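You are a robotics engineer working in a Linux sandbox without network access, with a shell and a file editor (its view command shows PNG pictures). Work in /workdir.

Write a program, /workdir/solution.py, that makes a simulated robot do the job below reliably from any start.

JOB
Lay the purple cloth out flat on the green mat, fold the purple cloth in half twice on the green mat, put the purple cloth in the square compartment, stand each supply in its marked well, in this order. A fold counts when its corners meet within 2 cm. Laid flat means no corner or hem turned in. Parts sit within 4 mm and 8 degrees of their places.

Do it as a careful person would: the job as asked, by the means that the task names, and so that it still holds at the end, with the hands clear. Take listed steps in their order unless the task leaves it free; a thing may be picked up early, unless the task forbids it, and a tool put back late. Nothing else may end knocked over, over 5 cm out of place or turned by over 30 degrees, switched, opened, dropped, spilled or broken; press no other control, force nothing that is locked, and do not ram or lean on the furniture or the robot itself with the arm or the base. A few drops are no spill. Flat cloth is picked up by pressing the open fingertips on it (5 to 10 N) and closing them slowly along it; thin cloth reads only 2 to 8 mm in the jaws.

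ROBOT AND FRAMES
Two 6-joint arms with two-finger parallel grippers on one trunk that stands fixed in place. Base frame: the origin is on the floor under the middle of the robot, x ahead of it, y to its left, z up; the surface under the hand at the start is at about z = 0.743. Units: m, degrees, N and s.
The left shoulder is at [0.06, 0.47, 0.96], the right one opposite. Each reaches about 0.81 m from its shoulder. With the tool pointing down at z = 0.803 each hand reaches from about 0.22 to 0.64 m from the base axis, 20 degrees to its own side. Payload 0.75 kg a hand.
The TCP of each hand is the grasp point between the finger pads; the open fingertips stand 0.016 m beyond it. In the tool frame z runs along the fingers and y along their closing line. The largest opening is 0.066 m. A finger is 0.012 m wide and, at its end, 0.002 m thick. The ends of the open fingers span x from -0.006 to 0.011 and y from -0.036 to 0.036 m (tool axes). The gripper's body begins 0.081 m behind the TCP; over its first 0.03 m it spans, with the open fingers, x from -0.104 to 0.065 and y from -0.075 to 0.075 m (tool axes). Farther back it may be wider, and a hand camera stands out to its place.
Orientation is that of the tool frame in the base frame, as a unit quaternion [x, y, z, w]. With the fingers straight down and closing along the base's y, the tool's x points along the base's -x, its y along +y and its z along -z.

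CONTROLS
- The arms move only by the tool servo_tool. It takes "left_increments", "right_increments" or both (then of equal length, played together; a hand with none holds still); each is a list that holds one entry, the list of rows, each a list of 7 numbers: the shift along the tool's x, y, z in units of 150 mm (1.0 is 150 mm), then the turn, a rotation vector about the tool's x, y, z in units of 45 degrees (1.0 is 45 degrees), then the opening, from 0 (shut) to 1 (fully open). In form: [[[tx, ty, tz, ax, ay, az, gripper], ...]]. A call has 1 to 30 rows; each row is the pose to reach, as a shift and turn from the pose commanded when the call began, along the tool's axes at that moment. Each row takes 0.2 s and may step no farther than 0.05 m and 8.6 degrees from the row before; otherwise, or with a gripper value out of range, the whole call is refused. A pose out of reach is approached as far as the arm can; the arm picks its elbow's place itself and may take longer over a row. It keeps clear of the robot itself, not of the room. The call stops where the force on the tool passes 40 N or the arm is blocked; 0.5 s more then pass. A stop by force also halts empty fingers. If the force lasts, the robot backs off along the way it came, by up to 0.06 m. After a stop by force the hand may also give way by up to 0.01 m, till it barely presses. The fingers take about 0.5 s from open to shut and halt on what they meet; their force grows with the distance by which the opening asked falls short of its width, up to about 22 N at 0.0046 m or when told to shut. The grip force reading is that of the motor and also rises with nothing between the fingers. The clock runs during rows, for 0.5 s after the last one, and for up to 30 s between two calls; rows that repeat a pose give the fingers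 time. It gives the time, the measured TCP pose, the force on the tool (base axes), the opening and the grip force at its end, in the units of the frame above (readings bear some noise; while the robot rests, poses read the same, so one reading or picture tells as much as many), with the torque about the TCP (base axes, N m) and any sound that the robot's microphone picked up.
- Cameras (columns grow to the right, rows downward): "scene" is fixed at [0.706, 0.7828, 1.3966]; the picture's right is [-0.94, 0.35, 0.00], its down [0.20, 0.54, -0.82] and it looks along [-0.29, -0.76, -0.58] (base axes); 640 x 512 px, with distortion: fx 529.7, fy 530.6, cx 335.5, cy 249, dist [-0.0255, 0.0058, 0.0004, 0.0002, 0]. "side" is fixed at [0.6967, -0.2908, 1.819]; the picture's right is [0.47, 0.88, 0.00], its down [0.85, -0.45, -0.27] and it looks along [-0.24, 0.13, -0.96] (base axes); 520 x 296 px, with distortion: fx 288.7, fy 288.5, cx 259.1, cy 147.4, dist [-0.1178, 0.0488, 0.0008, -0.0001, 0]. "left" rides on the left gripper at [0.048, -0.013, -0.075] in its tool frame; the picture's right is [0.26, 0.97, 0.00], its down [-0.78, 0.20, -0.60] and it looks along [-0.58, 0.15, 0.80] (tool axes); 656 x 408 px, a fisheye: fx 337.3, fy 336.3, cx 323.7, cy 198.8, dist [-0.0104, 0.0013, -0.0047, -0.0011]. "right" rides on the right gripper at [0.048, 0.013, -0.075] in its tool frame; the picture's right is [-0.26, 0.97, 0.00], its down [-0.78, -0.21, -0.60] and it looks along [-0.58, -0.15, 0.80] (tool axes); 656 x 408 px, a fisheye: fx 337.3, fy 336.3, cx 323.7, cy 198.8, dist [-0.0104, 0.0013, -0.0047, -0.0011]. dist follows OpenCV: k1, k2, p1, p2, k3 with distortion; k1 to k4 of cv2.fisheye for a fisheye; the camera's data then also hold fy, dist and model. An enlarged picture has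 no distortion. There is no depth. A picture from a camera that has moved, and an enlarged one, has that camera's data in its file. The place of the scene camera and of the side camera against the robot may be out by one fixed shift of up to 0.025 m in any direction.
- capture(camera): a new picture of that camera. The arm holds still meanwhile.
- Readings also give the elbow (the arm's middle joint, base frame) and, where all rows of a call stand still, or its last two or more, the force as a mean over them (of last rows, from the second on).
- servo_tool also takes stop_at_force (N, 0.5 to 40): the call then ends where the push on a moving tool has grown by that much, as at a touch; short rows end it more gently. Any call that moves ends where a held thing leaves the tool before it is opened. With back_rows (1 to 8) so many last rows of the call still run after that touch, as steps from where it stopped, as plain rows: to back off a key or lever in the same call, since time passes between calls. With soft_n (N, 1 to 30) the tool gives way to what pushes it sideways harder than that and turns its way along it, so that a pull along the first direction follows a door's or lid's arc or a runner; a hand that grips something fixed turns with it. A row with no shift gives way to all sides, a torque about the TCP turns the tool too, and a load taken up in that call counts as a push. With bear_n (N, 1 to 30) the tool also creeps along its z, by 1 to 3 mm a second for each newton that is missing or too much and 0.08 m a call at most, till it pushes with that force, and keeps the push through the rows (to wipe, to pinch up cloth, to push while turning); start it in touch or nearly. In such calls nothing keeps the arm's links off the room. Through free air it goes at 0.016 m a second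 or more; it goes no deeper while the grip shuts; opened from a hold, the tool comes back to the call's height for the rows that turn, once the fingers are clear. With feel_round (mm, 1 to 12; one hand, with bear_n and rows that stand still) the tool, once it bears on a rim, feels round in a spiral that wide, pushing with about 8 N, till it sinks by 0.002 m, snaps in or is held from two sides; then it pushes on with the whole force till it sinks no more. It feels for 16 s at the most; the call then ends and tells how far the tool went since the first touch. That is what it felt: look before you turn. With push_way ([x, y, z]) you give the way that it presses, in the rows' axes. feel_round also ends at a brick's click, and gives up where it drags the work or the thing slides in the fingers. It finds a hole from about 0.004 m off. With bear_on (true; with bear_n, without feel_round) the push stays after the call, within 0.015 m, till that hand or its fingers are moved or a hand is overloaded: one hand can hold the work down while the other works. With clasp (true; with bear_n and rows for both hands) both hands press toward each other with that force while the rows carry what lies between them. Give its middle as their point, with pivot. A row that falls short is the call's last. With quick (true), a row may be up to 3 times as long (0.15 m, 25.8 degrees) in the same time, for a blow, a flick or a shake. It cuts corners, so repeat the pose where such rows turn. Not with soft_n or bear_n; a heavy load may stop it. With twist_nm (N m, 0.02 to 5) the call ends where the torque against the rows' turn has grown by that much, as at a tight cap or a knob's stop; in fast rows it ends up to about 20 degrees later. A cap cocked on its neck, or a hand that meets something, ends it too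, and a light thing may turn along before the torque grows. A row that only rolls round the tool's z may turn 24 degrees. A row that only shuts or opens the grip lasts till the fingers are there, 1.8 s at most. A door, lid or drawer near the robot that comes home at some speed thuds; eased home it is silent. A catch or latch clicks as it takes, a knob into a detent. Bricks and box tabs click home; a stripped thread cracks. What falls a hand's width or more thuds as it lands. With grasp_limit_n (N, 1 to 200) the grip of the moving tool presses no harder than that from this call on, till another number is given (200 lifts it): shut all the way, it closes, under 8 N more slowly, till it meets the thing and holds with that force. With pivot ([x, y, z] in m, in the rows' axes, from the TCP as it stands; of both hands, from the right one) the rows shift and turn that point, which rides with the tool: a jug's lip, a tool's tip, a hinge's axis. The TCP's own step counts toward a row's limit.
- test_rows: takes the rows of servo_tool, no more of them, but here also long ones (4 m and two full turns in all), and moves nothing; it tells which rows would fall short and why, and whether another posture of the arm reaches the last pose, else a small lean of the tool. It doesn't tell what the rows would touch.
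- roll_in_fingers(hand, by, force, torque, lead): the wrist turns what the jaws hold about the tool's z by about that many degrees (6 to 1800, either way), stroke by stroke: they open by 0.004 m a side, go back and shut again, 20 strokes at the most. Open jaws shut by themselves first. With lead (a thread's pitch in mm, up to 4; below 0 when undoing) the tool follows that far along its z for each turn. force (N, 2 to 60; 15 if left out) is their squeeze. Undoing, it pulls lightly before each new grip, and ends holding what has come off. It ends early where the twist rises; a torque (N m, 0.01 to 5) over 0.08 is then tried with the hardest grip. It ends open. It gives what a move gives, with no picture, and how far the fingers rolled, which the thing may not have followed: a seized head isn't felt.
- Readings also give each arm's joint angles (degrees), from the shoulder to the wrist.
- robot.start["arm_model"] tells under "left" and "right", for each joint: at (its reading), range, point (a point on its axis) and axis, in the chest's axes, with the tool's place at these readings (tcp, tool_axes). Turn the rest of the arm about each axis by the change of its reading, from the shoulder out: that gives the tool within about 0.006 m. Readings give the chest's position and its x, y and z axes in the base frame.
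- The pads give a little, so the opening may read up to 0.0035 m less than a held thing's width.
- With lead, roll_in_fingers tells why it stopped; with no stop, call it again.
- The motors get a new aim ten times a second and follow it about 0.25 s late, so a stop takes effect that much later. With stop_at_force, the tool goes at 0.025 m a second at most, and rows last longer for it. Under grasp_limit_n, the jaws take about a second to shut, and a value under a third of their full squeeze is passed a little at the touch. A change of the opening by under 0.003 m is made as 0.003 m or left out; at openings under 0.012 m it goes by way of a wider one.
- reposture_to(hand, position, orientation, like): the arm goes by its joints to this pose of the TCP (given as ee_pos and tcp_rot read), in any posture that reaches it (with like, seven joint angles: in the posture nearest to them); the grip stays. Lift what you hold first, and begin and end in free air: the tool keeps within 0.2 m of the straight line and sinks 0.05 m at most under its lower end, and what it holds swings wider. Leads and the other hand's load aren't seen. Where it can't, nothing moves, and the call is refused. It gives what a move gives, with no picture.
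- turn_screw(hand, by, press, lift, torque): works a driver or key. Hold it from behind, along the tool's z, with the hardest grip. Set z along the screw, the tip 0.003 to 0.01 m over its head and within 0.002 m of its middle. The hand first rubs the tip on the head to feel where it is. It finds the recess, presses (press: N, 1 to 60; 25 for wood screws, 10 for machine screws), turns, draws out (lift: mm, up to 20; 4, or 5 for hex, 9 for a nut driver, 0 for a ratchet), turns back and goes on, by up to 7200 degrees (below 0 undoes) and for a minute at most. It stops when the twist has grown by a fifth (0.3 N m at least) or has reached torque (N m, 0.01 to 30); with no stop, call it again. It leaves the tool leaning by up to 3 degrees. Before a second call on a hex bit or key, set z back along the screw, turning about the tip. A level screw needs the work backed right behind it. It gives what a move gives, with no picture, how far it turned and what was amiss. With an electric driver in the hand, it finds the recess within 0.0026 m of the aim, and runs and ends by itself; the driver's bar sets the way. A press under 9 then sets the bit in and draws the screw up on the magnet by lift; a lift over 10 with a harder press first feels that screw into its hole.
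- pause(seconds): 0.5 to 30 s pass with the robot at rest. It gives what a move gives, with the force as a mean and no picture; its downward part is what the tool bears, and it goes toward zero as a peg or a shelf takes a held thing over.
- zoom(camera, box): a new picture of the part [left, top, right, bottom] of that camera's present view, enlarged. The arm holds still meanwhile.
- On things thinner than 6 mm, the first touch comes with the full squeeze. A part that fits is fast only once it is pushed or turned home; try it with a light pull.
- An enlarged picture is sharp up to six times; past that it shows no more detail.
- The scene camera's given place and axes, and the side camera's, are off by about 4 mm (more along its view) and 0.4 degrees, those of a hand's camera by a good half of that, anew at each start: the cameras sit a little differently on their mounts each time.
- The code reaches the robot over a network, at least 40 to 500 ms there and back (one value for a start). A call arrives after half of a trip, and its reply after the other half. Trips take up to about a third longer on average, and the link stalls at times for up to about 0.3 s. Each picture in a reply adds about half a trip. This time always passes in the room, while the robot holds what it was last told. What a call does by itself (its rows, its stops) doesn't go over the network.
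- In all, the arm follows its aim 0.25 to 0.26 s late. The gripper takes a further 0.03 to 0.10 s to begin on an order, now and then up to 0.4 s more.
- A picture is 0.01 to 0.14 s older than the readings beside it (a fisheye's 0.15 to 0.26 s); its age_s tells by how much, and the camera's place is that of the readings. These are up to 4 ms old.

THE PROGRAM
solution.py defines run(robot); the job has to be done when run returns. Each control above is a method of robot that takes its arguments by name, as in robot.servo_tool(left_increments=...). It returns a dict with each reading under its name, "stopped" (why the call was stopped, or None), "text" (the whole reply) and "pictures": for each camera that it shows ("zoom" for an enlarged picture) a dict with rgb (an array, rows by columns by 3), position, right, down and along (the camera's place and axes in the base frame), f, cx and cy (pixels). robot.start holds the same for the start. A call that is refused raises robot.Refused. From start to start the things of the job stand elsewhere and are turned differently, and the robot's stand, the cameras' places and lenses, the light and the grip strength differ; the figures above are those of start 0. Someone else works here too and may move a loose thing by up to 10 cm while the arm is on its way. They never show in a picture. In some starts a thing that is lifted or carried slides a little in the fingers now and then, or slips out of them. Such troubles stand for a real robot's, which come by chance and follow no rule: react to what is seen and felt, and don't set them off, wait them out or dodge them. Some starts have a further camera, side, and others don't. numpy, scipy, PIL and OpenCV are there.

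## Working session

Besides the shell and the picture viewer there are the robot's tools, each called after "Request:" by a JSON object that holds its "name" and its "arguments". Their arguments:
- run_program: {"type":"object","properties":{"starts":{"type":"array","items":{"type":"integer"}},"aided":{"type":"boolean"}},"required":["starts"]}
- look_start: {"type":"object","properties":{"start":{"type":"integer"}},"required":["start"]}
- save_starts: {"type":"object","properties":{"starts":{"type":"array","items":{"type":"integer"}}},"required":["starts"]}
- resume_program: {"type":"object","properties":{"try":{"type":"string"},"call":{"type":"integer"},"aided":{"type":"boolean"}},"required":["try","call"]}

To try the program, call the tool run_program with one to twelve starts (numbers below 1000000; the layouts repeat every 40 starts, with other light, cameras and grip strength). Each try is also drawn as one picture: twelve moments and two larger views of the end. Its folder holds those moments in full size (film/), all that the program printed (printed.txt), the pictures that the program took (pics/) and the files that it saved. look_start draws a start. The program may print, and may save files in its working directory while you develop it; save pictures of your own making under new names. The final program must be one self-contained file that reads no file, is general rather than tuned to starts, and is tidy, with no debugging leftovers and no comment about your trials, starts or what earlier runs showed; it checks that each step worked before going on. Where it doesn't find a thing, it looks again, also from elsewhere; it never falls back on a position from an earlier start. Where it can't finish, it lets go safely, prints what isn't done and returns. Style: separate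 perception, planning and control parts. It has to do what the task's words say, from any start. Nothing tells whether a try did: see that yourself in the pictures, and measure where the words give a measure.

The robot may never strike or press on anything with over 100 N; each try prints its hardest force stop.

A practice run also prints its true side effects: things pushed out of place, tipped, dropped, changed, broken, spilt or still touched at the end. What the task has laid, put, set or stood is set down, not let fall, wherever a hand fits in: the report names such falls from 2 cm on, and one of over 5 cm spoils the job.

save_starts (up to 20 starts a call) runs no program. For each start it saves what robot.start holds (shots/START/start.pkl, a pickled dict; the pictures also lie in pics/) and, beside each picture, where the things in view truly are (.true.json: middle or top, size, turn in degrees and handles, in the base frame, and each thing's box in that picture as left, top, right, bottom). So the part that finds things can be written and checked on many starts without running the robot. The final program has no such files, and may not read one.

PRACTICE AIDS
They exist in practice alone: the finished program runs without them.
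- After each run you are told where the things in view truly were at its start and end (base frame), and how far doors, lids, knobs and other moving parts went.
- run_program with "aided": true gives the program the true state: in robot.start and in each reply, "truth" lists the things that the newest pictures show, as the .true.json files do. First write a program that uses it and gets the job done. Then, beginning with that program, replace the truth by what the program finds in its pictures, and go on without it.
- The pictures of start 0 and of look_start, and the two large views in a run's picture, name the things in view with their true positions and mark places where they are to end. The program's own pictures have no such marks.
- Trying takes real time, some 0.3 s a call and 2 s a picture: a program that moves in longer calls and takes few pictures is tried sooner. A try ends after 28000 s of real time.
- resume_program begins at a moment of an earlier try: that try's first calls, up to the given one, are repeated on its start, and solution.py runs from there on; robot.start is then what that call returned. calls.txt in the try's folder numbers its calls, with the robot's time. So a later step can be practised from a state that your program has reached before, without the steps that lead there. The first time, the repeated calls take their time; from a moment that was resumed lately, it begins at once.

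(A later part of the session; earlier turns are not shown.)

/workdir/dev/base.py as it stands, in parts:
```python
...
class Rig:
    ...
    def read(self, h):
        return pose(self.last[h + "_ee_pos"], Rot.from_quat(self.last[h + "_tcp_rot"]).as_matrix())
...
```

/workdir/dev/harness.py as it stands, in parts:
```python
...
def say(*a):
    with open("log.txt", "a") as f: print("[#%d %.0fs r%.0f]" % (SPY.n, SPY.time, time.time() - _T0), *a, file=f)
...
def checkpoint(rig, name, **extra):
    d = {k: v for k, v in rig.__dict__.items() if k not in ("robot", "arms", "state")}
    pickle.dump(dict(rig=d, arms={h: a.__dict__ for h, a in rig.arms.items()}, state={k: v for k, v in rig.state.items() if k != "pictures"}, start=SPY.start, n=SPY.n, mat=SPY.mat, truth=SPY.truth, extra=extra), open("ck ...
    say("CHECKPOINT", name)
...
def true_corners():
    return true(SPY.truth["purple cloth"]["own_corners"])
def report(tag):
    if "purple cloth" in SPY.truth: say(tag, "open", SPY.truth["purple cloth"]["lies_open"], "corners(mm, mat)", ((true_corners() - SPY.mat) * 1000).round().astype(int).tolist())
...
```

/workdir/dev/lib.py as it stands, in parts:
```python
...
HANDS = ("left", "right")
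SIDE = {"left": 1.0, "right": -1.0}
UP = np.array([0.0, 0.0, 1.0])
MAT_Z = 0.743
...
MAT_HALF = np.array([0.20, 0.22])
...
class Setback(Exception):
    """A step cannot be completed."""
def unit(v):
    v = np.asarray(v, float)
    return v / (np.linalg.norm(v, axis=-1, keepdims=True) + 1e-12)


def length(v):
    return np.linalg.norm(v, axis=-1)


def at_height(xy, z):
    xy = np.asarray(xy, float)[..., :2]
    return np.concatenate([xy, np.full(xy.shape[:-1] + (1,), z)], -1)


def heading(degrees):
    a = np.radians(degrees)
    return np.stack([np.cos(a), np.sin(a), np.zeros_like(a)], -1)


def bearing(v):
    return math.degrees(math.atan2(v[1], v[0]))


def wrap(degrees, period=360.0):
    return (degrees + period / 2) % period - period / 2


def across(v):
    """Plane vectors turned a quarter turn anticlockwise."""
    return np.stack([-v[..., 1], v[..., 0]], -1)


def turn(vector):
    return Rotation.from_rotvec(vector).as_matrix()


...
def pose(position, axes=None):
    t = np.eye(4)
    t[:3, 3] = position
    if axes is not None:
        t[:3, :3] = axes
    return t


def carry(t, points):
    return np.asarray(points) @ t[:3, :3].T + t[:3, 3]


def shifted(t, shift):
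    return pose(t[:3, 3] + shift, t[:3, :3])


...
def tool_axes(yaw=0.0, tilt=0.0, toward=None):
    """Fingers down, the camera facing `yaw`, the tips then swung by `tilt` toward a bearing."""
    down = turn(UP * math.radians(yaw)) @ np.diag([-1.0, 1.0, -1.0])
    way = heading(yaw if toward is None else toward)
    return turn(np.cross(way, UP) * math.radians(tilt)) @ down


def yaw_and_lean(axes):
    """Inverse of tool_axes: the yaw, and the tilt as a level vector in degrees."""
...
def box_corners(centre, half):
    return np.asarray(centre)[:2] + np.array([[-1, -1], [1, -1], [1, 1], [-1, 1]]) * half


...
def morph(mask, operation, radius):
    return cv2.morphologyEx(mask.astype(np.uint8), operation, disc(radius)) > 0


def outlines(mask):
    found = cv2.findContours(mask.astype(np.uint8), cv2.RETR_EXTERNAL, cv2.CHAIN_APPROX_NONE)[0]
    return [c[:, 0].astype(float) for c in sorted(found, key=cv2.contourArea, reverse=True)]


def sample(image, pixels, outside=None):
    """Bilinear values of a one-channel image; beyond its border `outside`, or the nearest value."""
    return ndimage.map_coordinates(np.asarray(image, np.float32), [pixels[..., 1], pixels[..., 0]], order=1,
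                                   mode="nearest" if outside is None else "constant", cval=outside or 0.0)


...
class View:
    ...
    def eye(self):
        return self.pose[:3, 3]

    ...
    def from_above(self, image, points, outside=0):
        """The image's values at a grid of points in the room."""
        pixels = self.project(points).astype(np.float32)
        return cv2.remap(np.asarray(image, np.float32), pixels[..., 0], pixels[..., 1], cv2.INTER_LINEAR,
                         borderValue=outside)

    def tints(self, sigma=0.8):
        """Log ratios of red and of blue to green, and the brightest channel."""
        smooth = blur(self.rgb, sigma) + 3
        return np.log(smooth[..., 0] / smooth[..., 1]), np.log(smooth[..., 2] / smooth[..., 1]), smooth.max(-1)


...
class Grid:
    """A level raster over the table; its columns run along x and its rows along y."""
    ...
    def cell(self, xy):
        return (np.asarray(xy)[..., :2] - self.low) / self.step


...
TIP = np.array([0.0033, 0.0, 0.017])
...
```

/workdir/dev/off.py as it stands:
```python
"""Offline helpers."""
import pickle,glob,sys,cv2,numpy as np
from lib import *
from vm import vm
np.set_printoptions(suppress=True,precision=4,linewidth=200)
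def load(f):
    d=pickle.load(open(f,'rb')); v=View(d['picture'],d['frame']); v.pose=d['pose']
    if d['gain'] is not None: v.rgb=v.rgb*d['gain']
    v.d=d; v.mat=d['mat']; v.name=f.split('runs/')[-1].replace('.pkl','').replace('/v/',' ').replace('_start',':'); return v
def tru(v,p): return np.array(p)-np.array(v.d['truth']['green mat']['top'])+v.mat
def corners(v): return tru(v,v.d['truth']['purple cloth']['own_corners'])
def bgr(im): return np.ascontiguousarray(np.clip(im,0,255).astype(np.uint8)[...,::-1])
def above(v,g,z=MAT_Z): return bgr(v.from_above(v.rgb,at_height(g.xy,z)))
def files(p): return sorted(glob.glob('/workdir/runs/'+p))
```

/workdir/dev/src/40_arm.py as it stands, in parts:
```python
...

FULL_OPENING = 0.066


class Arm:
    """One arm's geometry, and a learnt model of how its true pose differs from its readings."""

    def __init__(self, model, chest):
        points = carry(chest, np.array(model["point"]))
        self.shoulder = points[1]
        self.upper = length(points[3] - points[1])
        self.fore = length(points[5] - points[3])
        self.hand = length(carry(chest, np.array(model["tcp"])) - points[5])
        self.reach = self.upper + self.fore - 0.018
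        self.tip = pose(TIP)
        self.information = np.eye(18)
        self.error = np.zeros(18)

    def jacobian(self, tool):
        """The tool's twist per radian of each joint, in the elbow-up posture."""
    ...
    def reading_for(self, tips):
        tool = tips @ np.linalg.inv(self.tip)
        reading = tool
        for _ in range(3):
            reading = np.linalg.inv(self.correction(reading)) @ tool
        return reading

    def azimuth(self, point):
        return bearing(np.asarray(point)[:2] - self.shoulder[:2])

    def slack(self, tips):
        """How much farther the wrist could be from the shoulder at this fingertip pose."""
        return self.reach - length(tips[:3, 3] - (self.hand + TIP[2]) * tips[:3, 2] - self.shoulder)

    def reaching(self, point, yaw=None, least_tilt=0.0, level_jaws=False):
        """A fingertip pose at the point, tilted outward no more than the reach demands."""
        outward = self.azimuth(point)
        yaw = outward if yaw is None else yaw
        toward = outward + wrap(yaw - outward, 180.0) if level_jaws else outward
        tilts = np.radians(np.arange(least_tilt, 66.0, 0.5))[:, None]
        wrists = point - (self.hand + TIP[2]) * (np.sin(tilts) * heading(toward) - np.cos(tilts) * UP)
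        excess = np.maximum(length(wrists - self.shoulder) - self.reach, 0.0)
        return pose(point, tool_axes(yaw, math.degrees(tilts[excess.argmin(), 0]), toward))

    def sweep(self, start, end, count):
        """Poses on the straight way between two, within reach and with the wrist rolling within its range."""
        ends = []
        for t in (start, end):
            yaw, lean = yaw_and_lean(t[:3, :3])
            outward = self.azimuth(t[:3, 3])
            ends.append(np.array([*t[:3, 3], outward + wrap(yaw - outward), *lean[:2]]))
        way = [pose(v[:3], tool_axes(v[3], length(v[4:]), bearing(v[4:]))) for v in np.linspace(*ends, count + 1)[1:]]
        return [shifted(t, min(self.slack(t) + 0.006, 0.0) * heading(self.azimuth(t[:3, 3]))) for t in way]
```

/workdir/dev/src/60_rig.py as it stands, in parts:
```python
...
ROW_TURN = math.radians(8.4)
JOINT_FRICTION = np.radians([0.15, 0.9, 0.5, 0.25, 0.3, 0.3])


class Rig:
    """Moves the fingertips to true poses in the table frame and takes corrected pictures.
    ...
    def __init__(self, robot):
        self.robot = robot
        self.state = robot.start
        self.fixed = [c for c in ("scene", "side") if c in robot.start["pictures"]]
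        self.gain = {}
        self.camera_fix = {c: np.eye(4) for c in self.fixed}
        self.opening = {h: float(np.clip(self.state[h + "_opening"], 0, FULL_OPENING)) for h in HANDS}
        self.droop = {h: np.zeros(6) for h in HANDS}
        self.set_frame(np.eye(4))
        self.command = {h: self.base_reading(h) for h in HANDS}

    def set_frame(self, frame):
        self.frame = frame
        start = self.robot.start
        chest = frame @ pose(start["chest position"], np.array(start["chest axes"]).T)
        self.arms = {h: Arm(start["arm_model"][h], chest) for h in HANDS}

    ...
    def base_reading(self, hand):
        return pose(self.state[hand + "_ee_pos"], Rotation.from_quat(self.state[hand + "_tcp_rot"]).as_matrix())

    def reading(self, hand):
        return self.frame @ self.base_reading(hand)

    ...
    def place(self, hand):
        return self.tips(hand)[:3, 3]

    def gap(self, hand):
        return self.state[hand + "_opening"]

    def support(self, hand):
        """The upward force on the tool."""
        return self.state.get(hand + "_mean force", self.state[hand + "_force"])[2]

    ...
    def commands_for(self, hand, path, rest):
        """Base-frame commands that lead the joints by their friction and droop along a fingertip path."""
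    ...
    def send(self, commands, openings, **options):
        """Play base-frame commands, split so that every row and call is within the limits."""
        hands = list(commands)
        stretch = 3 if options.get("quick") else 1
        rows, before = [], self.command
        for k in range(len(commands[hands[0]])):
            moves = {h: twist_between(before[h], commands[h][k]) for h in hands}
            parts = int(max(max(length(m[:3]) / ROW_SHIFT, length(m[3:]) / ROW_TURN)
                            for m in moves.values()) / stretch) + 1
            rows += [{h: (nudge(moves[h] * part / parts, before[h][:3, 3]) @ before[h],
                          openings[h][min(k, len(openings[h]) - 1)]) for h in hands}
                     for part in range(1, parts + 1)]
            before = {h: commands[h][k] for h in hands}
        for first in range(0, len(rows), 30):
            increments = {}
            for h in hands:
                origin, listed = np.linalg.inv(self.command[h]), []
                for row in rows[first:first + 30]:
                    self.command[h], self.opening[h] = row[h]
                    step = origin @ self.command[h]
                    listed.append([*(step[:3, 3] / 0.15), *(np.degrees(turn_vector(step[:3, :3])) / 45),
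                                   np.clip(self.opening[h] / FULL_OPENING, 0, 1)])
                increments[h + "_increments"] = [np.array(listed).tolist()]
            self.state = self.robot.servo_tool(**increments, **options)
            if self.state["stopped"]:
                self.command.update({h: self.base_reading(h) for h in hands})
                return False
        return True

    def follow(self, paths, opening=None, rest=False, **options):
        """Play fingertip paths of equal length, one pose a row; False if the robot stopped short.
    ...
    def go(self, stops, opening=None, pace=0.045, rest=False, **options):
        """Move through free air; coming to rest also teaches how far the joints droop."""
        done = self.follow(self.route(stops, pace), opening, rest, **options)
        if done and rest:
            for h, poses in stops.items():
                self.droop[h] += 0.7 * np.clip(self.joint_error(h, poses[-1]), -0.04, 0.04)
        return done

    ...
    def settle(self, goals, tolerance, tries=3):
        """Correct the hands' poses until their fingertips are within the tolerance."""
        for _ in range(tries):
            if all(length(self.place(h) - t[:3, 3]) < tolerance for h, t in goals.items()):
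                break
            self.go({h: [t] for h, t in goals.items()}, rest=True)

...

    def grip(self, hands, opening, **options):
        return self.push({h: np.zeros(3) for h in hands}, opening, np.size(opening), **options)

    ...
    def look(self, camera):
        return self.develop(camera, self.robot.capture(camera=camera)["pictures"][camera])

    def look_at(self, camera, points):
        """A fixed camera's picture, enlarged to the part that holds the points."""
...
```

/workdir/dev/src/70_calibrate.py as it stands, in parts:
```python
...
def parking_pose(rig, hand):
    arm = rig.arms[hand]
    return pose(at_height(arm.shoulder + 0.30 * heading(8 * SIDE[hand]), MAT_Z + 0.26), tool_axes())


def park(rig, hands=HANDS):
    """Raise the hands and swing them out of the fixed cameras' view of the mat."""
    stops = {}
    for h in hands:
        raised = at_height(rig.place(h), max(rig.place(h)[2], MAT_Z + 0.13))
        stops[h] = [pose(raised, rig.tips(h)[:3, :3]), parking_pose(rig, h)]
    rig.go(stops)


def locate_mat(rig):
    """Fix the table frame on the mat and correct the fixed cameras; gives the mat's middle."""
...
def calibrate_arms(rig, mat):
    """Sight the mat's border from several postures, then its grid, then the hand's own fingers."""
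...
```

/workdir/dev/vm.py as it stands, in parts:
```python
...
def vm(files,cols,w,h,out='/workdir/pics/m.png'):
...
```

View /workdir/pics/m.png

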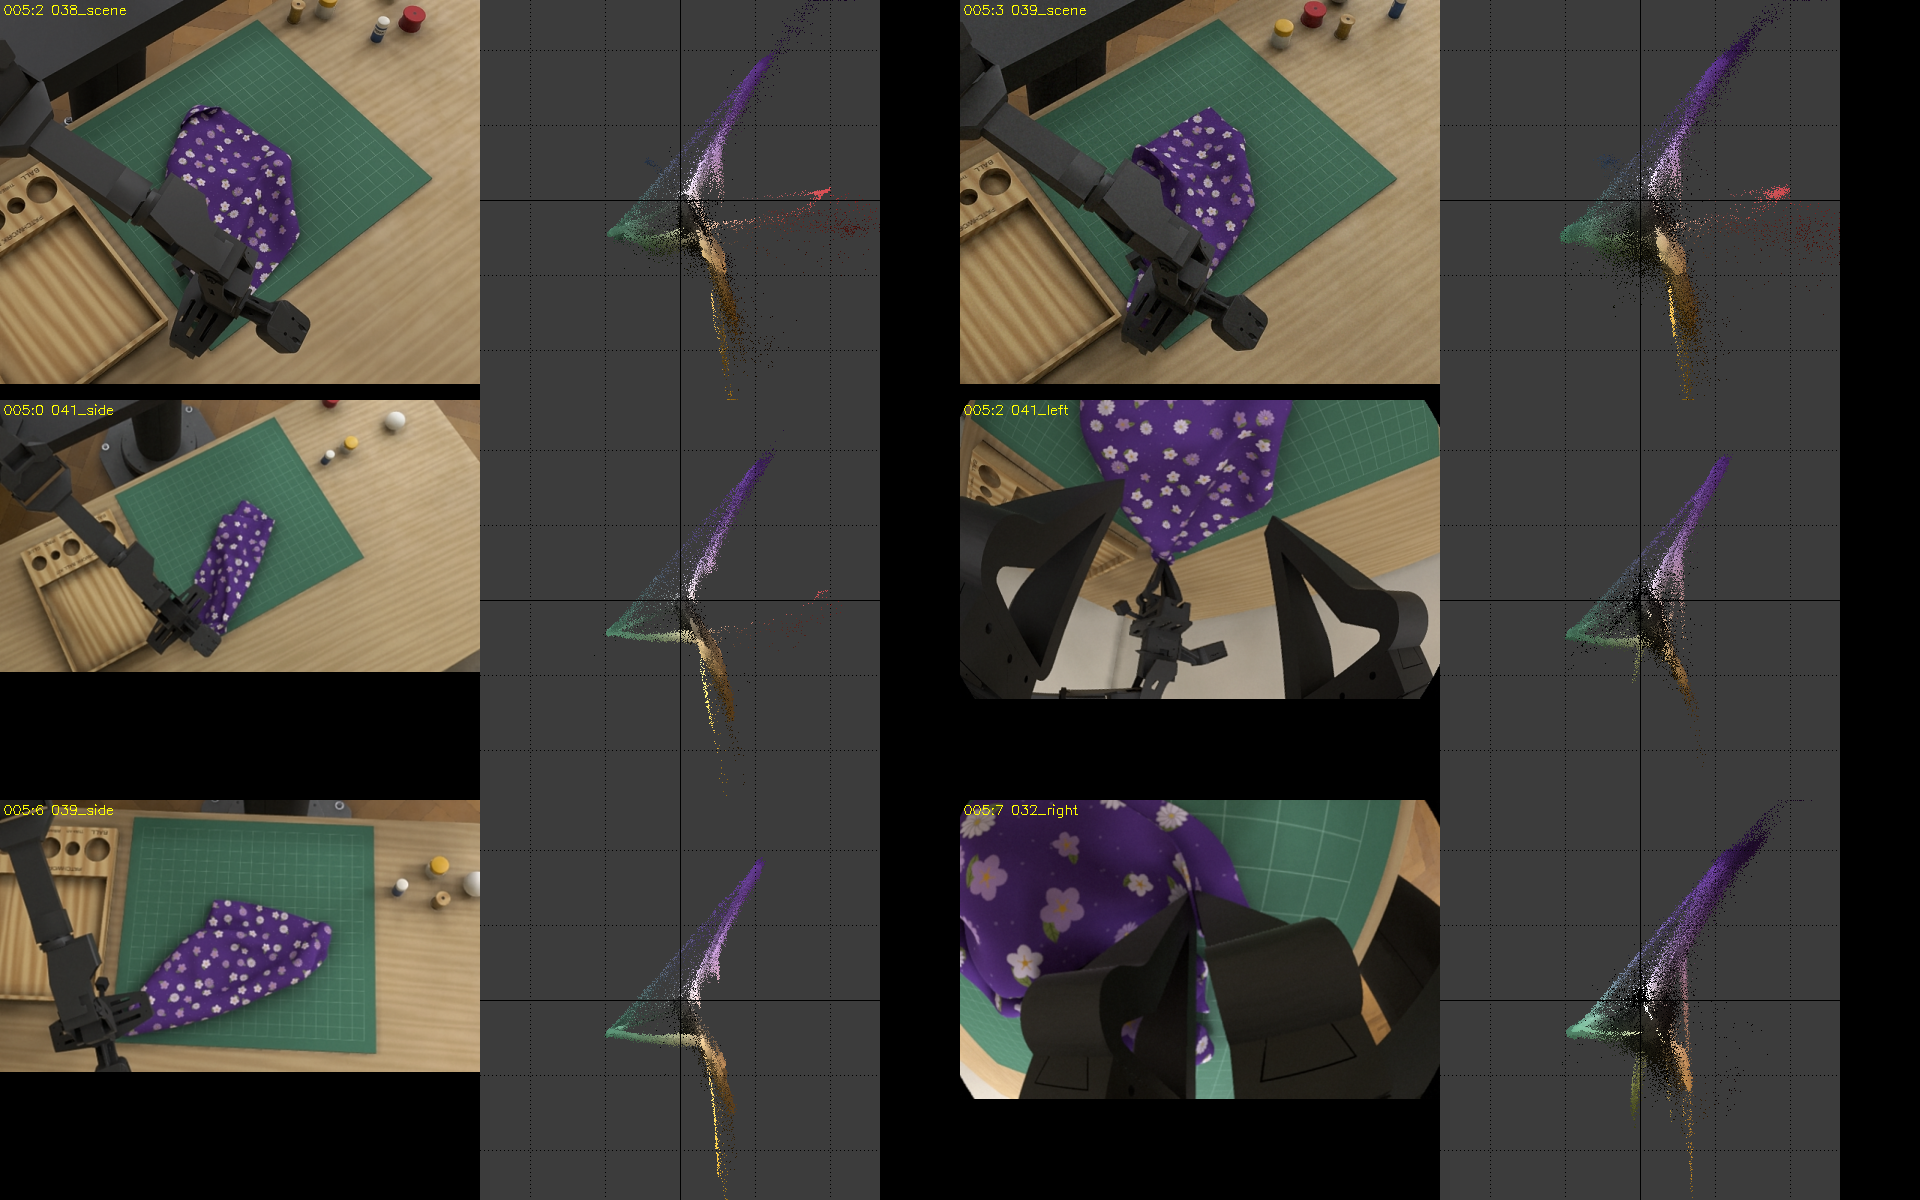

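```bash
cd /workdir/dev; python3 - <<'E'
import re
s=open('src/40_arm.py').read()
s=s[:s.index('    def azimuth(self, point):')]
s=s.replace('''FULL_OPENING = 0.066
''','''FULL_OPENING = 0.066
LOWEST_ELBOW = math.radians(12.5)

# Spheres that cover the gripper: the centre from the fingertips in tool axes, and the radius.
HAND_SPHERES = np.array([[0.0, 0.0, -0.035, 0.028], [0.0, 0.035, -0.075, 0.025], [0.0, -0.035, -0.075, 0.025],
                         [0.0, 0.05, -0.125, 0.035], [0.0, -0.05, -0.125, 0.035], [-0.08, 0.0, -0.125, 0.035],
                         [0.04, 0.0, -0.11, 0.03], [0.0, 0.0, -0.165, 0.045], [0.0, 0.0, -0.215, 0.04]])
''').replace("self.fore - 0.018","self.fore - 0.014")
s+='''    def azimuth(self, point):
        return bearing(np.asarray(point)[:2] - self.shoulder[:2])

    def wrist(self, tips):
        """Where the joint readings have the wrist at this fingertip pose."""
        return carry(self.reading_for(tips), [0.0, 0.0, -self.hand])

    def slack(self, wrists):
        """How much farther out the wrist could be, given the arm's length and the shoulder's range."""
        out = wrists - self.shoulder
        r, z = length(out[..., :2]), out[..., 2]
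        from_elbow = np.hypot(r - self.upper * math.cos(LOWEST_ELBOW), z - self.upper * math.sin(LOWEST_ELBOW))
        low = z < r * math.tan(LOWEST_ELBOW)
        return np.minimum(self.reach - np.hypot(r, z), np.where(low, self.fore - from_elbow, 1.0))

    def within_reach(self, tips, toward=None, most=80.0):
        """The pose with its tips swung toward a bearing just as far as the reach demands; or None."""
        point, wrist = tips[:3, 3], self.wrist(tips)
        if self.slack(wrist) >= -0.002:
            return tips
        hinge = np.cross(heading(self.azimuth(point) if toward is None else toward), UP)
        swings = turn(np.radians(np.arange(0.0, most + 0.1, 0.5))[:, None] * hinge)
        backs = swings @ tips[:3, 2] * -(self.hand + TIP[2])
        best = 0
        for _ in range(2):
            best = np.minimum(self.slack(wrist + backs - backs[best]), 0.0).argmax()
            swung = pose(point, swings[best] @ tips[:3, :3])
            wrist = self.wrist(swung)
        return swung if self.slack(wrist) >= -0.002 else None

    def reaching(self, point, yaw=None, least_tilt=0.0):
        """A fingertip pose in free air, at the point or else as near to it as the arm gets."""
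        outward = self.azimuth(point)
        axes = tool_axes(outward if yaw is None else yaw, least_tilt, outward)
        most = np.interp(point[2] - MAT_Z, [0.0, 0.12], [42.0, 68.0]) - least_tilt
        for short in np.arange(0.0, 0.5, 0.005):
            found = self.within_reach(pose(point - short * heading(outward), axes), most=max(most, 0.0))
            if found is not None:
                return found
        raise Setback("a place is out of reach")

    def sweep(self, start, end, count):
        """Poses on the straight way between two, within reach and with the wrist rolling within its range."""
        ends = []
        for t in (start, end):
            yaw, lean = yaw_and_lean(t[:3, :3])
            outward = self.azimuth(t[:3, 3])
            ends.append(np.array([*t[:3, 3], outward + wrap(yaw - outward), *lean[:2]]))
        way = [pose(v[:3], tool_axes(v[3], length(v[4:]), bearing(v[4:]))) for v in np.linspace(*ends, count + 1)[1:]]
        swung = [self.within_reach(t, most=30.0) for t in way[:-1]]
        return [t if s is None else s for t, s in zip(way, swung)] + [end]

    def spheres(self, tips):
        """Spheres that cover the gripper and the forearm."""
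        wrist = carry(tips, HAND_SPHERES[-1, :3])
        back = unit(0.3 * UP - heading(self.azimuth(wrist)))
        centres = np.vstack([carry(tips, HAND_SPHERES[:, :3]), wrist + np.outer([0.06, 0.12, 0.18, 0.24], back)])
        return centres, np.append(HAND_SPHERES[:, 3], [0.04] * 4)

    def room_from_platform(self, tips):
        """The gripper's distance from the platform that carries the arms."""
        beyond = carry(self.reading_for(tips) @ self.tip, HAND_SPHERES[:, :3]) - self.shoulder - [0.11, 0.0, -0.125]
        return (length(np.maximum(beyond[:, ::2], 0.0)) - HAND_SPHERES[:, 3]).min()


def room_between(arms, poses):
    (a, a_radii), (b, b_radii) = (arms[h].spheres(poses[h]) for h in HANDS)
    return (length(a[:, None] - b) - a_radii[:, None] - b_radii).min()
'''
open('src/40_arm.py','w').write(s)

s=open('src/60_rig.py').read()
s=s.replace('''            if self.state["stopped"]:
                self.command.update({h: self.base_reading(h) for h in hands})
                return False
        return True
''','''            if self.state["stopped"] or "out of reach" in self.state["text"]:
                self.command.update({h: self.base_reading(h) for h in hands})
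                self.adrift.update(hands)
                return False
        return True

    def reposture(self, hand, tips):
        """Go by the joints to a pose in free air; after that the commanded pose is known exactly."""
        command = self.commands_for(hand, [tips], True)[-1]
        try:
            self.state = self.robot.reposture_to(hand=hand, position=command[:3, 3].tolist(), like=USUAL_POSTURE,
                                                 orientation=Rotation.from_matrix(command[:3, :3]).as_quat().tolist())
        except self.robot.Refused:
            return
        self.command[hand] = self.base_reading(hand) if self.state["stopped"] else command
        self.adrift.discard(hand)
''')
s=s.replace('''        self.set_frame(np.eye(4))
''','''        self.adrift = set()
        self.set_frame(np.eye(4))
''')
s=s.replace('''0.3, 0.3])
''','''0.3, 0.3])
JOINT_STIFFNESS = np.array([150.0, 500.0, 420.0, 40.0, 80.0, 40.0])
USUAL_POSTURE = [0.0, 0.0, 0.0, 90.0, 0.0, 80.0, 0.0]
''')
s=s.replace('''    def grip(self''','''    def give(self, hand, force):
        """The shift of the command that makes the soft joints exert this force at the fingertips."""
        lever = self.arms[hand].jacobian(self.reading(hand))[:3]
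        return lever @ (lever.T @ force / JOINT_STIFFNESS)

    def grip(self''')
open('src/60_rig.py','w').write(s)

s=open('src/70_calibrate.py').read()
s=s.replace('''        stops[h] = [pose(raised, rig.tips(h)[:3, :3]), parking_pose(rig, h)]
    rig.go(stops)
''','''        yaw, lean = yaw_and_lean(rig.tips(h)[:3, :3])
        stops[h] = [rig.arms[h].reaching(raised, yaw, length(lean)), parking_pose(rig, h)]
    rig.go(stops)
    for h in rig.adrift.intersection(hands):
        rig.reposture(h, parking_pose(rig, h))
''')
open('src/70_calibrate.py','w').write(s)
E
cat > src/30_cloth_view.py <<'E'
# ======================================================================================
# Perception: the cloth
# ======================================================================================

CLOTH_SIDE = 0.30
OUTLINE_STEP = 0.002


def cloth_masks(view):
    """Where a picture shows the cloth, and where a dark part of the robot hides the table."""
    red, blue, bright = view.tints()
    purple = morph((blue > 0.28) & (red > -0.05) & (red < blue + 0.1), cv2.MORPH_OPEN, 1)
    petal = (bright > 95) & (blue > -0.08) & (red > -0.15) & (red < 0.45)
    leaf = (red < 0.02) & (blue < red - 0.25)
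    near = ndimage.distance_transform_edt(~purple) < 0.010 * view.focal[0] / (view.eye[2] - MAT_Z)
    cloth = morph(purple | (near & (petal | leaf)), cv2.MORPH_CLOSE, 2)
    red, blue, bright = view.tints(1.5)
    dark = ~cloth & (red > -0.15) & (bright < np.where(blue > -0.22, 110, 55))
    return cloth, morph(morph(dark, cv2.MORPH_OPEN, 3), cv2.MORPH_DILATE, 4)


def evenly_spaced(loop, step):
    closed = np.vstack([loop, loop[:1]])
    run = np.append(0.0, np.cumsum(length(np.diff(closed, axis=0))))
    marks = np.arange(0.0, run[-1], step)
    return np.column_stack([np.interp(marks, run, closed[:, k]) for k in (0, 1)])


class Silhouette:
    """The cloth's shape from above, each part taken from the steepest view that shows it."""

    def __init__(self, views, centre, half=0.32, z=MAT_Z + 0.002):
        self.grid = Grid(centre, half, 0.0015)
        points = at_height(self.grid.xy, z)
        vote = np.zeros(points.shape[:2])
        for view in views:
            cloth, hidden = cloth_masks(view)
            says = view.from_above(np.where(hidden, 0.0, 2.0 * cloth - 1), points)
            vote += says * unit(view.eye - points)[..., 2] ** 6
        self.known = vote != 0
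        loops = outlines(morph(morph(vote > 0, cv2.MORPH_CLOSE, 3), cv2.MORPH_OPEN, 1))
        self.mask = np.zeros(vote.shape, np.uint8)
        cv2.fillPoly(self.mask, [loop.astype(np.int32) for loop in loops[:1]], 1)
        self.area = self.mask.sum() * self.grid.step ** 2
        self.found = self.area > 0.002
        if self.found:
            self.centre = self.grid.xy[self.mask > 0].mean(0)
            loop = ndimage.gaussian_filter1d(self.grid.place(loops[0][::-1]), 1.0, axis=0, mode="wrap")
            self.outline = evenly_spaced(loop, OUTLINE_STEP)
            self.depths = (ndimage.distance_transform_edt(self.mask)
                           - ndimage.distance_transform_edt(1 - self.mask)) * self.grid.step

    def depth(self, xy):
        """How far inside the outline the points lie."""
        return sample(self.depths, self.grid.cell(np.atleast_2d(xy)))

    def along(self, index, distance=0.0):
        """The outline's point at that distance anticlockwise from the given one."""
        return self.outline[(index + int(round(distance / OUTLINE_STEP))) % len(self.outline)]

    def angles(self, scale):
        """The inner angle at each point of the outline, in degrees."""
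        every = np.arange(len(self.outline))
        ahead, behind = (self.along(every, d) - self.outline for d in (scale, -scale))
        return np.degrees(np.arctan2((across(ahead) * behind).sum(1), (ahead * behind).sum(1))) % 360

    def tips(self):
        """Indices of the outline's pointed places."""
        angles = (self.angles(0.016) + self.angles(0.036)) / 2
        return np.flatnonzero((angles == ndimage.minimum_filter1d(angles, 21, mode="wrap")) & (angles < 150))

    def stretch(self, first, last):
        """The outline from one index anticlockwise to another."""
        return self.along(first + np.arange((last - first) % len(self.outline) + 1))

    def quadrangle(self):
        """The corners, anticlockwise, of four straight edges fitted to the outline."""
        corners = cv2.boxPoints(cv2.minAreaRect((self.outline * 1000).astype(np.float32))).astype(float) / 1000
        for _ in range(2):
            inward = across(unit(np.roll(corners, -1, 0) - corners))
            nearest = ((self.outline[:, None] - corners) * inward).sum(-1).argmin(1)
            if np.bincount(nearest, minlength=4).min() < 8:
                break
            lines = np.array([cv2.fitLine(self.outline[nearest == k] * 1000, cv2.DIST_HUBER, 1.0, 0.01, 0.001)[:, 0]
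                              for k in range(4)], float)
            normals = across(lines[:, :2])
            if np.abs((normals * inward).sum(1)).min() < 0.95:
                break
            offsets = (normals * lines[:, 2:]).sum(1) / 1000
            corners = np.array([np.linalg.solve(normals[[k - 1, k]], offsets[[k - 1, k]]) for k in range(4)])
        return corners

    def faults(self):
        """For each corner of the quadrangle and each edge after it: how far the outline strays from it."""
        corners = self.quadrangle()
        edges = [np.abs(self.depth(np.linspace(corners[k], corners[(k + 1) % 4], 40)[4:-4])).max() for k in range(4)]
        return length(self.outline[:, None] - corners).min(0), np.array(edges)
E
cat > src/50_cloth_plan.py <<'E'
# ======================================================================================
# Planning: holds on the cloth
# ======================================================================================

PINCH_OPENING = 0.032
PINCH_MARGIN = 0.007


def work_centre(mat):
    """The place on the mat for the open cloth that both arms reach best."""
    return np.array([np.clip(0.44, mat[0] - 0.03, mat[0] + 0.03), np.clip(-0.02, mat[1] - 0.04, mat[1] + 0.04), MAT_Z])


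def level_pose(arm, point, yaw):
    """A pose with both fingertips at the point's height that the arm reaches, clear of its platform; or None."""
    outward = arm.azimuth(point)
    for tilt in (0.0, 12.0, 24.0):
        tips = pose(point, tool_axes(yaw, tilt, 180 + wrap(yaw, 180.0)))
        tips = arm.within_reach(tips, outward + wrap(yaw - outward, 180.0), 42.0)
        if tips is None or arm.room_from_platform(tips) > 0.015:
            return tips
    return None


def pinch_options(arm, shape, spot, closing):
    """(cost, pose) for pinches as near to the spot as puts both fingertips on the cloth, best first.

    `closing` is the bearing along which the jaws should rather close.
    """
    places = Grid(spot, 0.05, 0.002).xy.reshape(-1, 2)
    options = []
    for yaw in closing + np.arange(0.0, 360.0, 15.0):
        roll = abs(wrap(yaw - arm.azimuth(spot)))
        if roll > 115:
            continue
        half = heading(yaw + 90)[:2] * PINCH_OPENING / 2
        lack = np.maximum(PINCH_MARGIN - np.minimum(shape.depth(places + half), shape.depth(places - half)), 0.0)
        centre = places[(length(places - spot) + 4 * lack).argmin()]
        tips = level_pose(arm, at_height(centre, MAT_Z), yaw)
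        if tips is not None:
            tilt = length(yaw_and_lean(tips[:3, :3])[1])
            options.append((abs(wrap(yaw + 90 - closing, 180.0)) / 60 + (tilt / 35) ** 2 + roll / 400, tips))
    return sorted(options, key=lambda option: option[0])


def single_hold(arms, shape, spot, hands=HANDS):
    """The better hand's pinch at a spot, as {hand: pose}; or None."""
    options = [(cost, h, tips) for h in hands
               for cost, tips in pinch_options(arms[h], shape, spot, bearing(shape.centre - spot))[:1]]
    if not options:
        return None
    _, hand, tips = min(options, key=lambda option: option[0] - 2 * SIDE[option[1]] * spot[1])
    return {hand: tips}


def double_hold(arms, shape, spots, closings):
    """Pinches at two spots that keep the hands clear of each other, as {hand: pose}; or None."""
    order = np.argsort([-spot[1] for spot in spots])
    options = [pinch_options(arms[h], shape, spots[k], closings[k]) for h, k in zip(HANDS, order)]
    for pair in sorted(itertools.product(*options), key=lambda pair: pair[0][0] + pair[1][0]):
        hold = {h: tips for h, (_, tips) in zip(HANDS, pair)}
        if room_between(arms, hold) > 0.025:
            return hold
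    return None


def likely_hems(shape):
    """(cost, first, last) for stretches of the outline that may be a whole hem, the likeliest first."""
    angles, found = shape.angles(0.03), []
    for first, last in itertools.permutations(shape.tips(), 2):
        line = shape.stretch(first, last)
        chord = length(line[-1] - line[0]) / CLOTH_SIDE
        bulge = np.abs((line - line[0]) @ across(unit(line[-1] - line[0]))).max()
        if 0.75 < chord < 1.08 and bulge < 0.04:
            blunt = np.maximum(angles[[first, last]] - 100, 0).sum()
            found.append((abs(chord - 0.98) / 0.1 + bulge / 0.025 + blunt / 40, first, last))
    return sorted(found)


def farthest_pair(shape):
    """Indices of the outline's two points farthest apart, the more pointed one first."""
    apart = length(shape.outline[:, None] - shape.outline)
    return sorted(np.unravel_index(apart.argmax(), apart.shape), key=lambda k: shape.angles(0.03)[k])


def taut_width(hold, spots, distance):
    """How far apart the hands stretch the cloth whose spots are `distance` apart along it."""
    ends = [t[:2, 3] + np.outer([-0.5, 0.5], t[:2, 1]) * PINCH_OPENING for t in hold.values()]
    return length(ends[0][:, None] - ends[1]).min() + distance - length(spots[0] - spots[1])
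E
cat > src/75_cloth_moves.py <<'E'
# ======================================================================================
# Control: handling the cloth
# ======================================================================================

EMPTY_GAP = 0.0007
PRESS_FORCE = 7.0


def survey(rig, mat):
    """The cloth's silhouette on the mat, with the hands parked."""
    region = at_height(box_corners(mat, MAT_HALF + 0.04), MAT_Z)
    return Silhouette([rig.look_at(camera, region) for camera in rig.fixed], mat)


def holding(rig, hands):
    return all(rig.gap(h) > EMPTY_GAP for h in hands)


def raised(rig, hold, height):
    """The poses lifted, and swung outward if the reach then demands it."""
    poses = {}
    for h, tips in hold.items():
        swung = rig.arms[h].within_reach(shifted(tips, UP * height), most=30.0)
        poses[h] = shifted(tips, -height * tips[:3, 2]) if swung is None else swung
    return poses


def travel(rig, legs, **options):
    """Pass through a list of {hand: pose}."""
    return rig.go({h: [leg[h] for leg in legs] for h in legs[0]}, **options)


def pinch(rig, hold, opening=PINCH_OPENING):
    """Press the open fingertips on the cloth and shut them slowly; True if each hand has cloth."""
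    hover = {h: shifted(t, UP * 0.012) for h, t in hold.items()}
    if not travel(rig, [raised(rig, hold, 0.09), hover], opening=opening, rest=True):
        return False
    rig.settle(hover, 0.003, 2)
    say("hover", err(rig, hover), [rig.support(h) for h in hold])  #D
    pressed = {h: shifted(t, rig.give(h, -UP * PRESS_FORCE)) for h, t in hold.items()}
    rig.follow({h: [shifted(t, UP * 0.003), pressed[h]] for h, t in hold.items()})
    say("press", err(rig, hold), [rig.support(h) for h in hold])  #D
    rig.grip(hold, 0.0, grasp_limit_n=30)
    say("pinched", err(rig, hold), [(rig.support(h), rig.gap(h), np.round(yaw_and_lean(t[:3, :3])[0]), length(yaw_and_lean(t[:3, :3])[1]).round()) for h, t in hold.items()])  #D
    return holding(rig, hold)


def let_go(rig, hands):
    rig.grip(hands, PINCH_OPENING + 0.004)
    park(rig, hands)


def trail(rig, hand, mat):
    """Let the cloth hang from one hand, then draw it along the mat so that its lowest corner trails."""
    arm, centre, side = rig.arms[hand], work_centre(mat), SIDE[hand]
    first, last = centre + [-0.10, -0.14 * side, 0.0], centre + [0.15, 0.17 * side, 0.0]
    places = [(rig.place(hand), 0.10), (centre, 0.40), (first, 0.44), (first + 0.5 * (last - first), 0.24),
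              (first + 0.95 * (last - first), 0.04), (last, 0.006)]
    rig.go({hand: [arm.reaching(at_height(place, MAT_Z + height)) for place, height in places]})
    let_go(rig, [hand])


def spread(rig, hold, width, body, mat, drop=CLOTH_SIDE - 0.015):
    """Let the cloth hang stretched between the hands, then draw it down on the mat, the same side up."""
    middle = (hold["left"][:3, 3] + hold["right"][:3, 3]) / 2
    line = hold["left"][:3, 3] - hold["right"][:3, 3]
    swing = wrap(90 - bearing(line))
    away = 1.0 if (body - middle[:2]) @ across(line[:2]) > 0 else -1.0
    centre = work_centre(mat) - [0.0, 0.02 * (width > CLOTH_SIDE), 0.0]
    last = centre + [away * (CLOTH_SIDE / 2 - 0.02), 0.0, 0.0]
    first = last - [away * (drop + 0.02), 0.0, 0.0]

    def both(place, height, share=1.0):
        half = heading(bearing(line) + share * swing) * (length(line) + share * (width - length(line))) / 2
        poses = {}
        for h, tips in hold.items():
            point = at_height(place + SIDE[h] * half, MAT_Z + height)
            outward = rig.arms[h].azimuth(point)
            roll = wrap(yaw_and_lean(tips[:3, :3])[0] - outward) + share * swing
            poses[h] = rig.arms[h].reaching(point, outward + np.clip(roll, -100, 100))
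        return poses

    rise = [both(middle + share * (first - middle), 0.08 + share * (drop - 0.04), share) for share in (0, 0.5, 1)]
    if travel(rig, rise):
        snapshot(rig, mat, "sheet")  #D
        lay = [both(first + share * (last - first), height)
               for share, height in ((0.1, drop - 0.01), (0.55, 0.55 * drop), (0.93, 0.03), (1.0, 0.004))]
        travel(rig, lay)
        say("laid", err(rig, lay[-1]), away, width, [rig.state[h + "_force"] for h in HANDS])  #D
    let_go(rig, HANDS)


def fetch_heap(rig, mat):
    centre = mat + [0.08, 0.35, 0.0]
    shape = Silhouette([rig.look(camera) for camera in rig.fixed], centre, z=MAT_Z + 0.02)
    spot = shape.grid.xy.reshape(-1, 2)[shape.depths.argmax()]
    arm = rig.arms["left"]
    rig.go({"left": [arm.reaching(at_height(spot, MAT_Z + height)) for height in (0.14, 0.02)]}, opening=0.04)
    rig.grip(["left"], 0.0)
    say("heap", rig.gap("left"))  #D
    rig.go({"left": [arm.reaching(at_height(spot, MAT_Z + 0.38))]})
    trail(rig, "left", mat)


def lay_flat(rig, mat):
    last_move, last_area = "trail", 0.0
    for count in range(7):
        shape = survey(rig, mat)
        corners, (at_corners, at_edges) = shape.quadrangle(), shape.faults()
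        sides = length(corners - np.roll(corners, -1, 0))
        report("%d after %s: area %.2f sides %s faults %s %s" % (count, last_move, shape.area / CLOTH_SIDE ** 2, *((v * 1000).round() for v in (sides, at_corners, at_edges))))  #D
        if shape.area > 0.9 * CLOTH_SIDE ** 2 and at_corners.max() < 0.008 and at_edges.max() < 0.007:
            draw(shape, {}, "flat")  #D
            return shape
        stuck = last_move == "hem" and shape.area < min(last_area * 1.1, 0.8 * CLOTH_SIDE ** 2)
        last_area, pairs = shape.area, []
        if not stuck and shape.area > 0.42 * CLOTH_SIDE ** 2:
            pairs += [("hem", shape.outline[[first, last]]) for cost, first, last in likely_hems(shape) if cost < 3]
        a, b = farthest_pair(shape)
        if last_move == "trail" and length(shape.outline[a] - shape.outline[b]) > 1.1 * CLOTH_SIDE:
            near, far = sorted((a, b), key=lambda k: shape.outline[k, 0])
            pairs += [("skew", np.array([shape.along(far), shape.along(near, d)])) for d in (0.07, -0.07)]
        for last_move, spots in pairs:
            hold = double_hold(rig.arms, shape, spots, [bearing(shape.centre - spot) for spot in spots])
            if hold:
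                draw(shape, hold, last_move)  #D
                if pinch(rig, hold):
                    distance = max(CLOTH_SIDE, length(spots[0] - spots[1]) + 0.01 * (last_move == "skew"))
                    spread(rig, hold, taut_width(hold, spots, distance) + 0.008, shape.centre, mat)
                else:
                    let_go(rig, HANDS)
                    last_move = "trail"
                break
        else:
            last_move = "trail"
            for k in sorted((a, b), key=lambda k: shape.outline[k, 0]):
                hold = single_hold(rig.arms, shape, shape.outline[k])
                if hold:
                    draw(shape, hold, last_move)  #D
                    if pinch(rig, hold):
                        trail(rig, *hold, mat)
                    else:
                        let_go(rig, hold)
                    break
E
cat >> harness.py <<'E'
def err(rig, goals):
    return {h[0]: ((rig.place(h) - t[:3, 3]) * 1000).round(1).tolist() for h, t in goals.items()}
_sil = Silhouette.__init__
def _sil_keep(self, views, *a, **k):
    _sil(self, views, *a, **k); self.views = views
Silhouette.__init__ = _sil_keep
def draw(shape, hold, name, marks=()):
    g = Grid(shape.grid.xy.mean((0, 1)), min(0.25, shape.grid.xy.shape[0] * shape.grid.step / 2), 0.001); v = max(shape.views, key=lambda v: -v.pose[2, 2])
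    im = np.ascontiguousarray(np.clip(v.from_above(v.rgb, at_height(g.xy, MAT_Z + 0.002)) * 1.2, 0, 255).astype(np.uint8)[..., ::-1])
    P = lambda p: tuple(int(round(x)) for x in g.cell(p))
    if shape.found:
        for p in shape.outline[::2]: cv2.circle(im, P(p), 0, (255, 255, 255))
    for h, t in hold.items(): cv2.line(im, P(t[:3, 3] - t[:3, 1] * 0.016), P(t[:3, 3] + t[:3, 1] * 0.016), (0, 255, 255) if h == "left" else (255, 255, 0), 3)
    for p in marks: cv2.drawMarker(im, P(p), (0, 255, 0), 0, 8)
    if "purple cloth" in SPY.truth:
        for k, c in enumerate(true_corners()): cv2.circle(im, P(c), 4, (0, 0, 255) if k % 2 else (0, 160, 255), 2)
    cv2.imwrite("d_%03d_%s.png" % (SPY.n, name), im)
def snapshot(rig, mat, name):
    report(name)
    v = rig.look_at("scene", np.vstack([at_height(box_corners(mat, 0.2), MAT_Z), [rig.place(h) for h in HANDS]]))
    cv2.imwrite("d_%03d_%s.png" % (SPY.n, name), np.clip(v.rgb[..., ::-1] * 1.2, 0, 255).astype(np.uint8))
E
cat > e2.py <<'E'
def experiment(robot):
    rig = Rig(robot); park(rig); mat = SPY.mat = locate_mat(rig); calibrate_arms(rig, mat)
    rig.adrift.add("right"); park(rig); say("reposture", err(rig, {h: parking_pose(rig, h) for h in HANDS}))
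    fetch_heap(rig, mat)
    lay_flat(rig, mat); checkpoint(rig, "flat")
E
./build.sh e2.py; time python3 dry.py 1 20; python3 - <<'E'
from off import *
import time
out=[]
for n in range(8):
    sc=files(f'005_start{n}/v/*scene.pkl'); 
    for f in (sc[2],sc[-1]):
        k=int(f.split('/')[-1][:3]); vs=[load(f),load(f.replace('%03d_scene'%k,'%03d_side'%(k+1)))]
        t=time.time(); s=Silhouette(vs,vs[0].mat); t=time.time()-t; g=Grid(s.centre,0.17,0.001); im=above(vs[1],g)
        for p in s.outline[::2]: cv2.circle(im,tuple(g.cell(p).round().astype(int).tolist()),0,(255,255,255))
        for p in s.outline[s.tips()]: cv2.circle(im,tuple(g.cell(p).round().astype(int).tolist()),3,(0,255,255))
        for p in corners(vs[0]): cv2.circle(im,tuple(g.cell(p).round().astype(int).tolist()),3,(0,0,255),-1)
        s.faults(); likely_hems(s); out.append((vs[0].name,im))
print(t); vm(out,6,300,300)
E
```

```text
  File "/workdir/solution.py", line 1194, in run
    try: (globals().get("experiment") or _main)(SPY)
         ~~~~~~~~~~~~~~~~~~~~~~~~~~~~~~~~~~~~~~^^^^^
  File "/workdir/solution.py", line 1220, in experiment
    rig.adrift.add("right"); park(rig); say("reposture", err(rig, {h: parking_pose(rig, h) for h in HANDS}))
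                             ~~~~^^^^^
  File "/workdir/solution.py", line 942, in park
    rig.reposture(h, parking_pose(rig, h))
    ~~~~~~~~~~~~~^^^^^^^^^^^^^^^^^^^^^^^^^
  File "/workdir/solution.py", line 832, in reposture
    self.state = self.robot.reposture_to(hand=hand, position=command[:3, 3].tolist(), like=USUAL_POSTURE,
                 ~~~~~~~~~~~~~~~~~~~~~~~^^^^^^^^^^^^^^^^^^^^^^^^^^^^^^^^^^^^^^^^^^^^^^^^^^^^^^^^^^^^^^^^^
                                         orientation=Rotation.from_matrix(command[:3, :3]).as_quat().tolist())
                                         ^^^^^^^^^^^^^^^^^^^^^^^^^^^^^^^^^^^^^^^^^^^^^^^^^^^^^^^^^^^^^^^^^^^^^
  File "/workdir/solution.py", line 1160, in call
    r = getattr(self.robot, name)(**kw); self.n += 1; self.note(name, kw, r)
        ~~~~~~~^^^^^^^^^^^^^^^^^^
AttributeError: 'Dry' object has no attribute 'reposture_to'

[#5 4s r0] END
AttributeError: 'Dry' object has no attribute 'reposture_to'
0.1040489673614502
real	0m0.677s
user	0m0.728s
sys	0m0.102s
```

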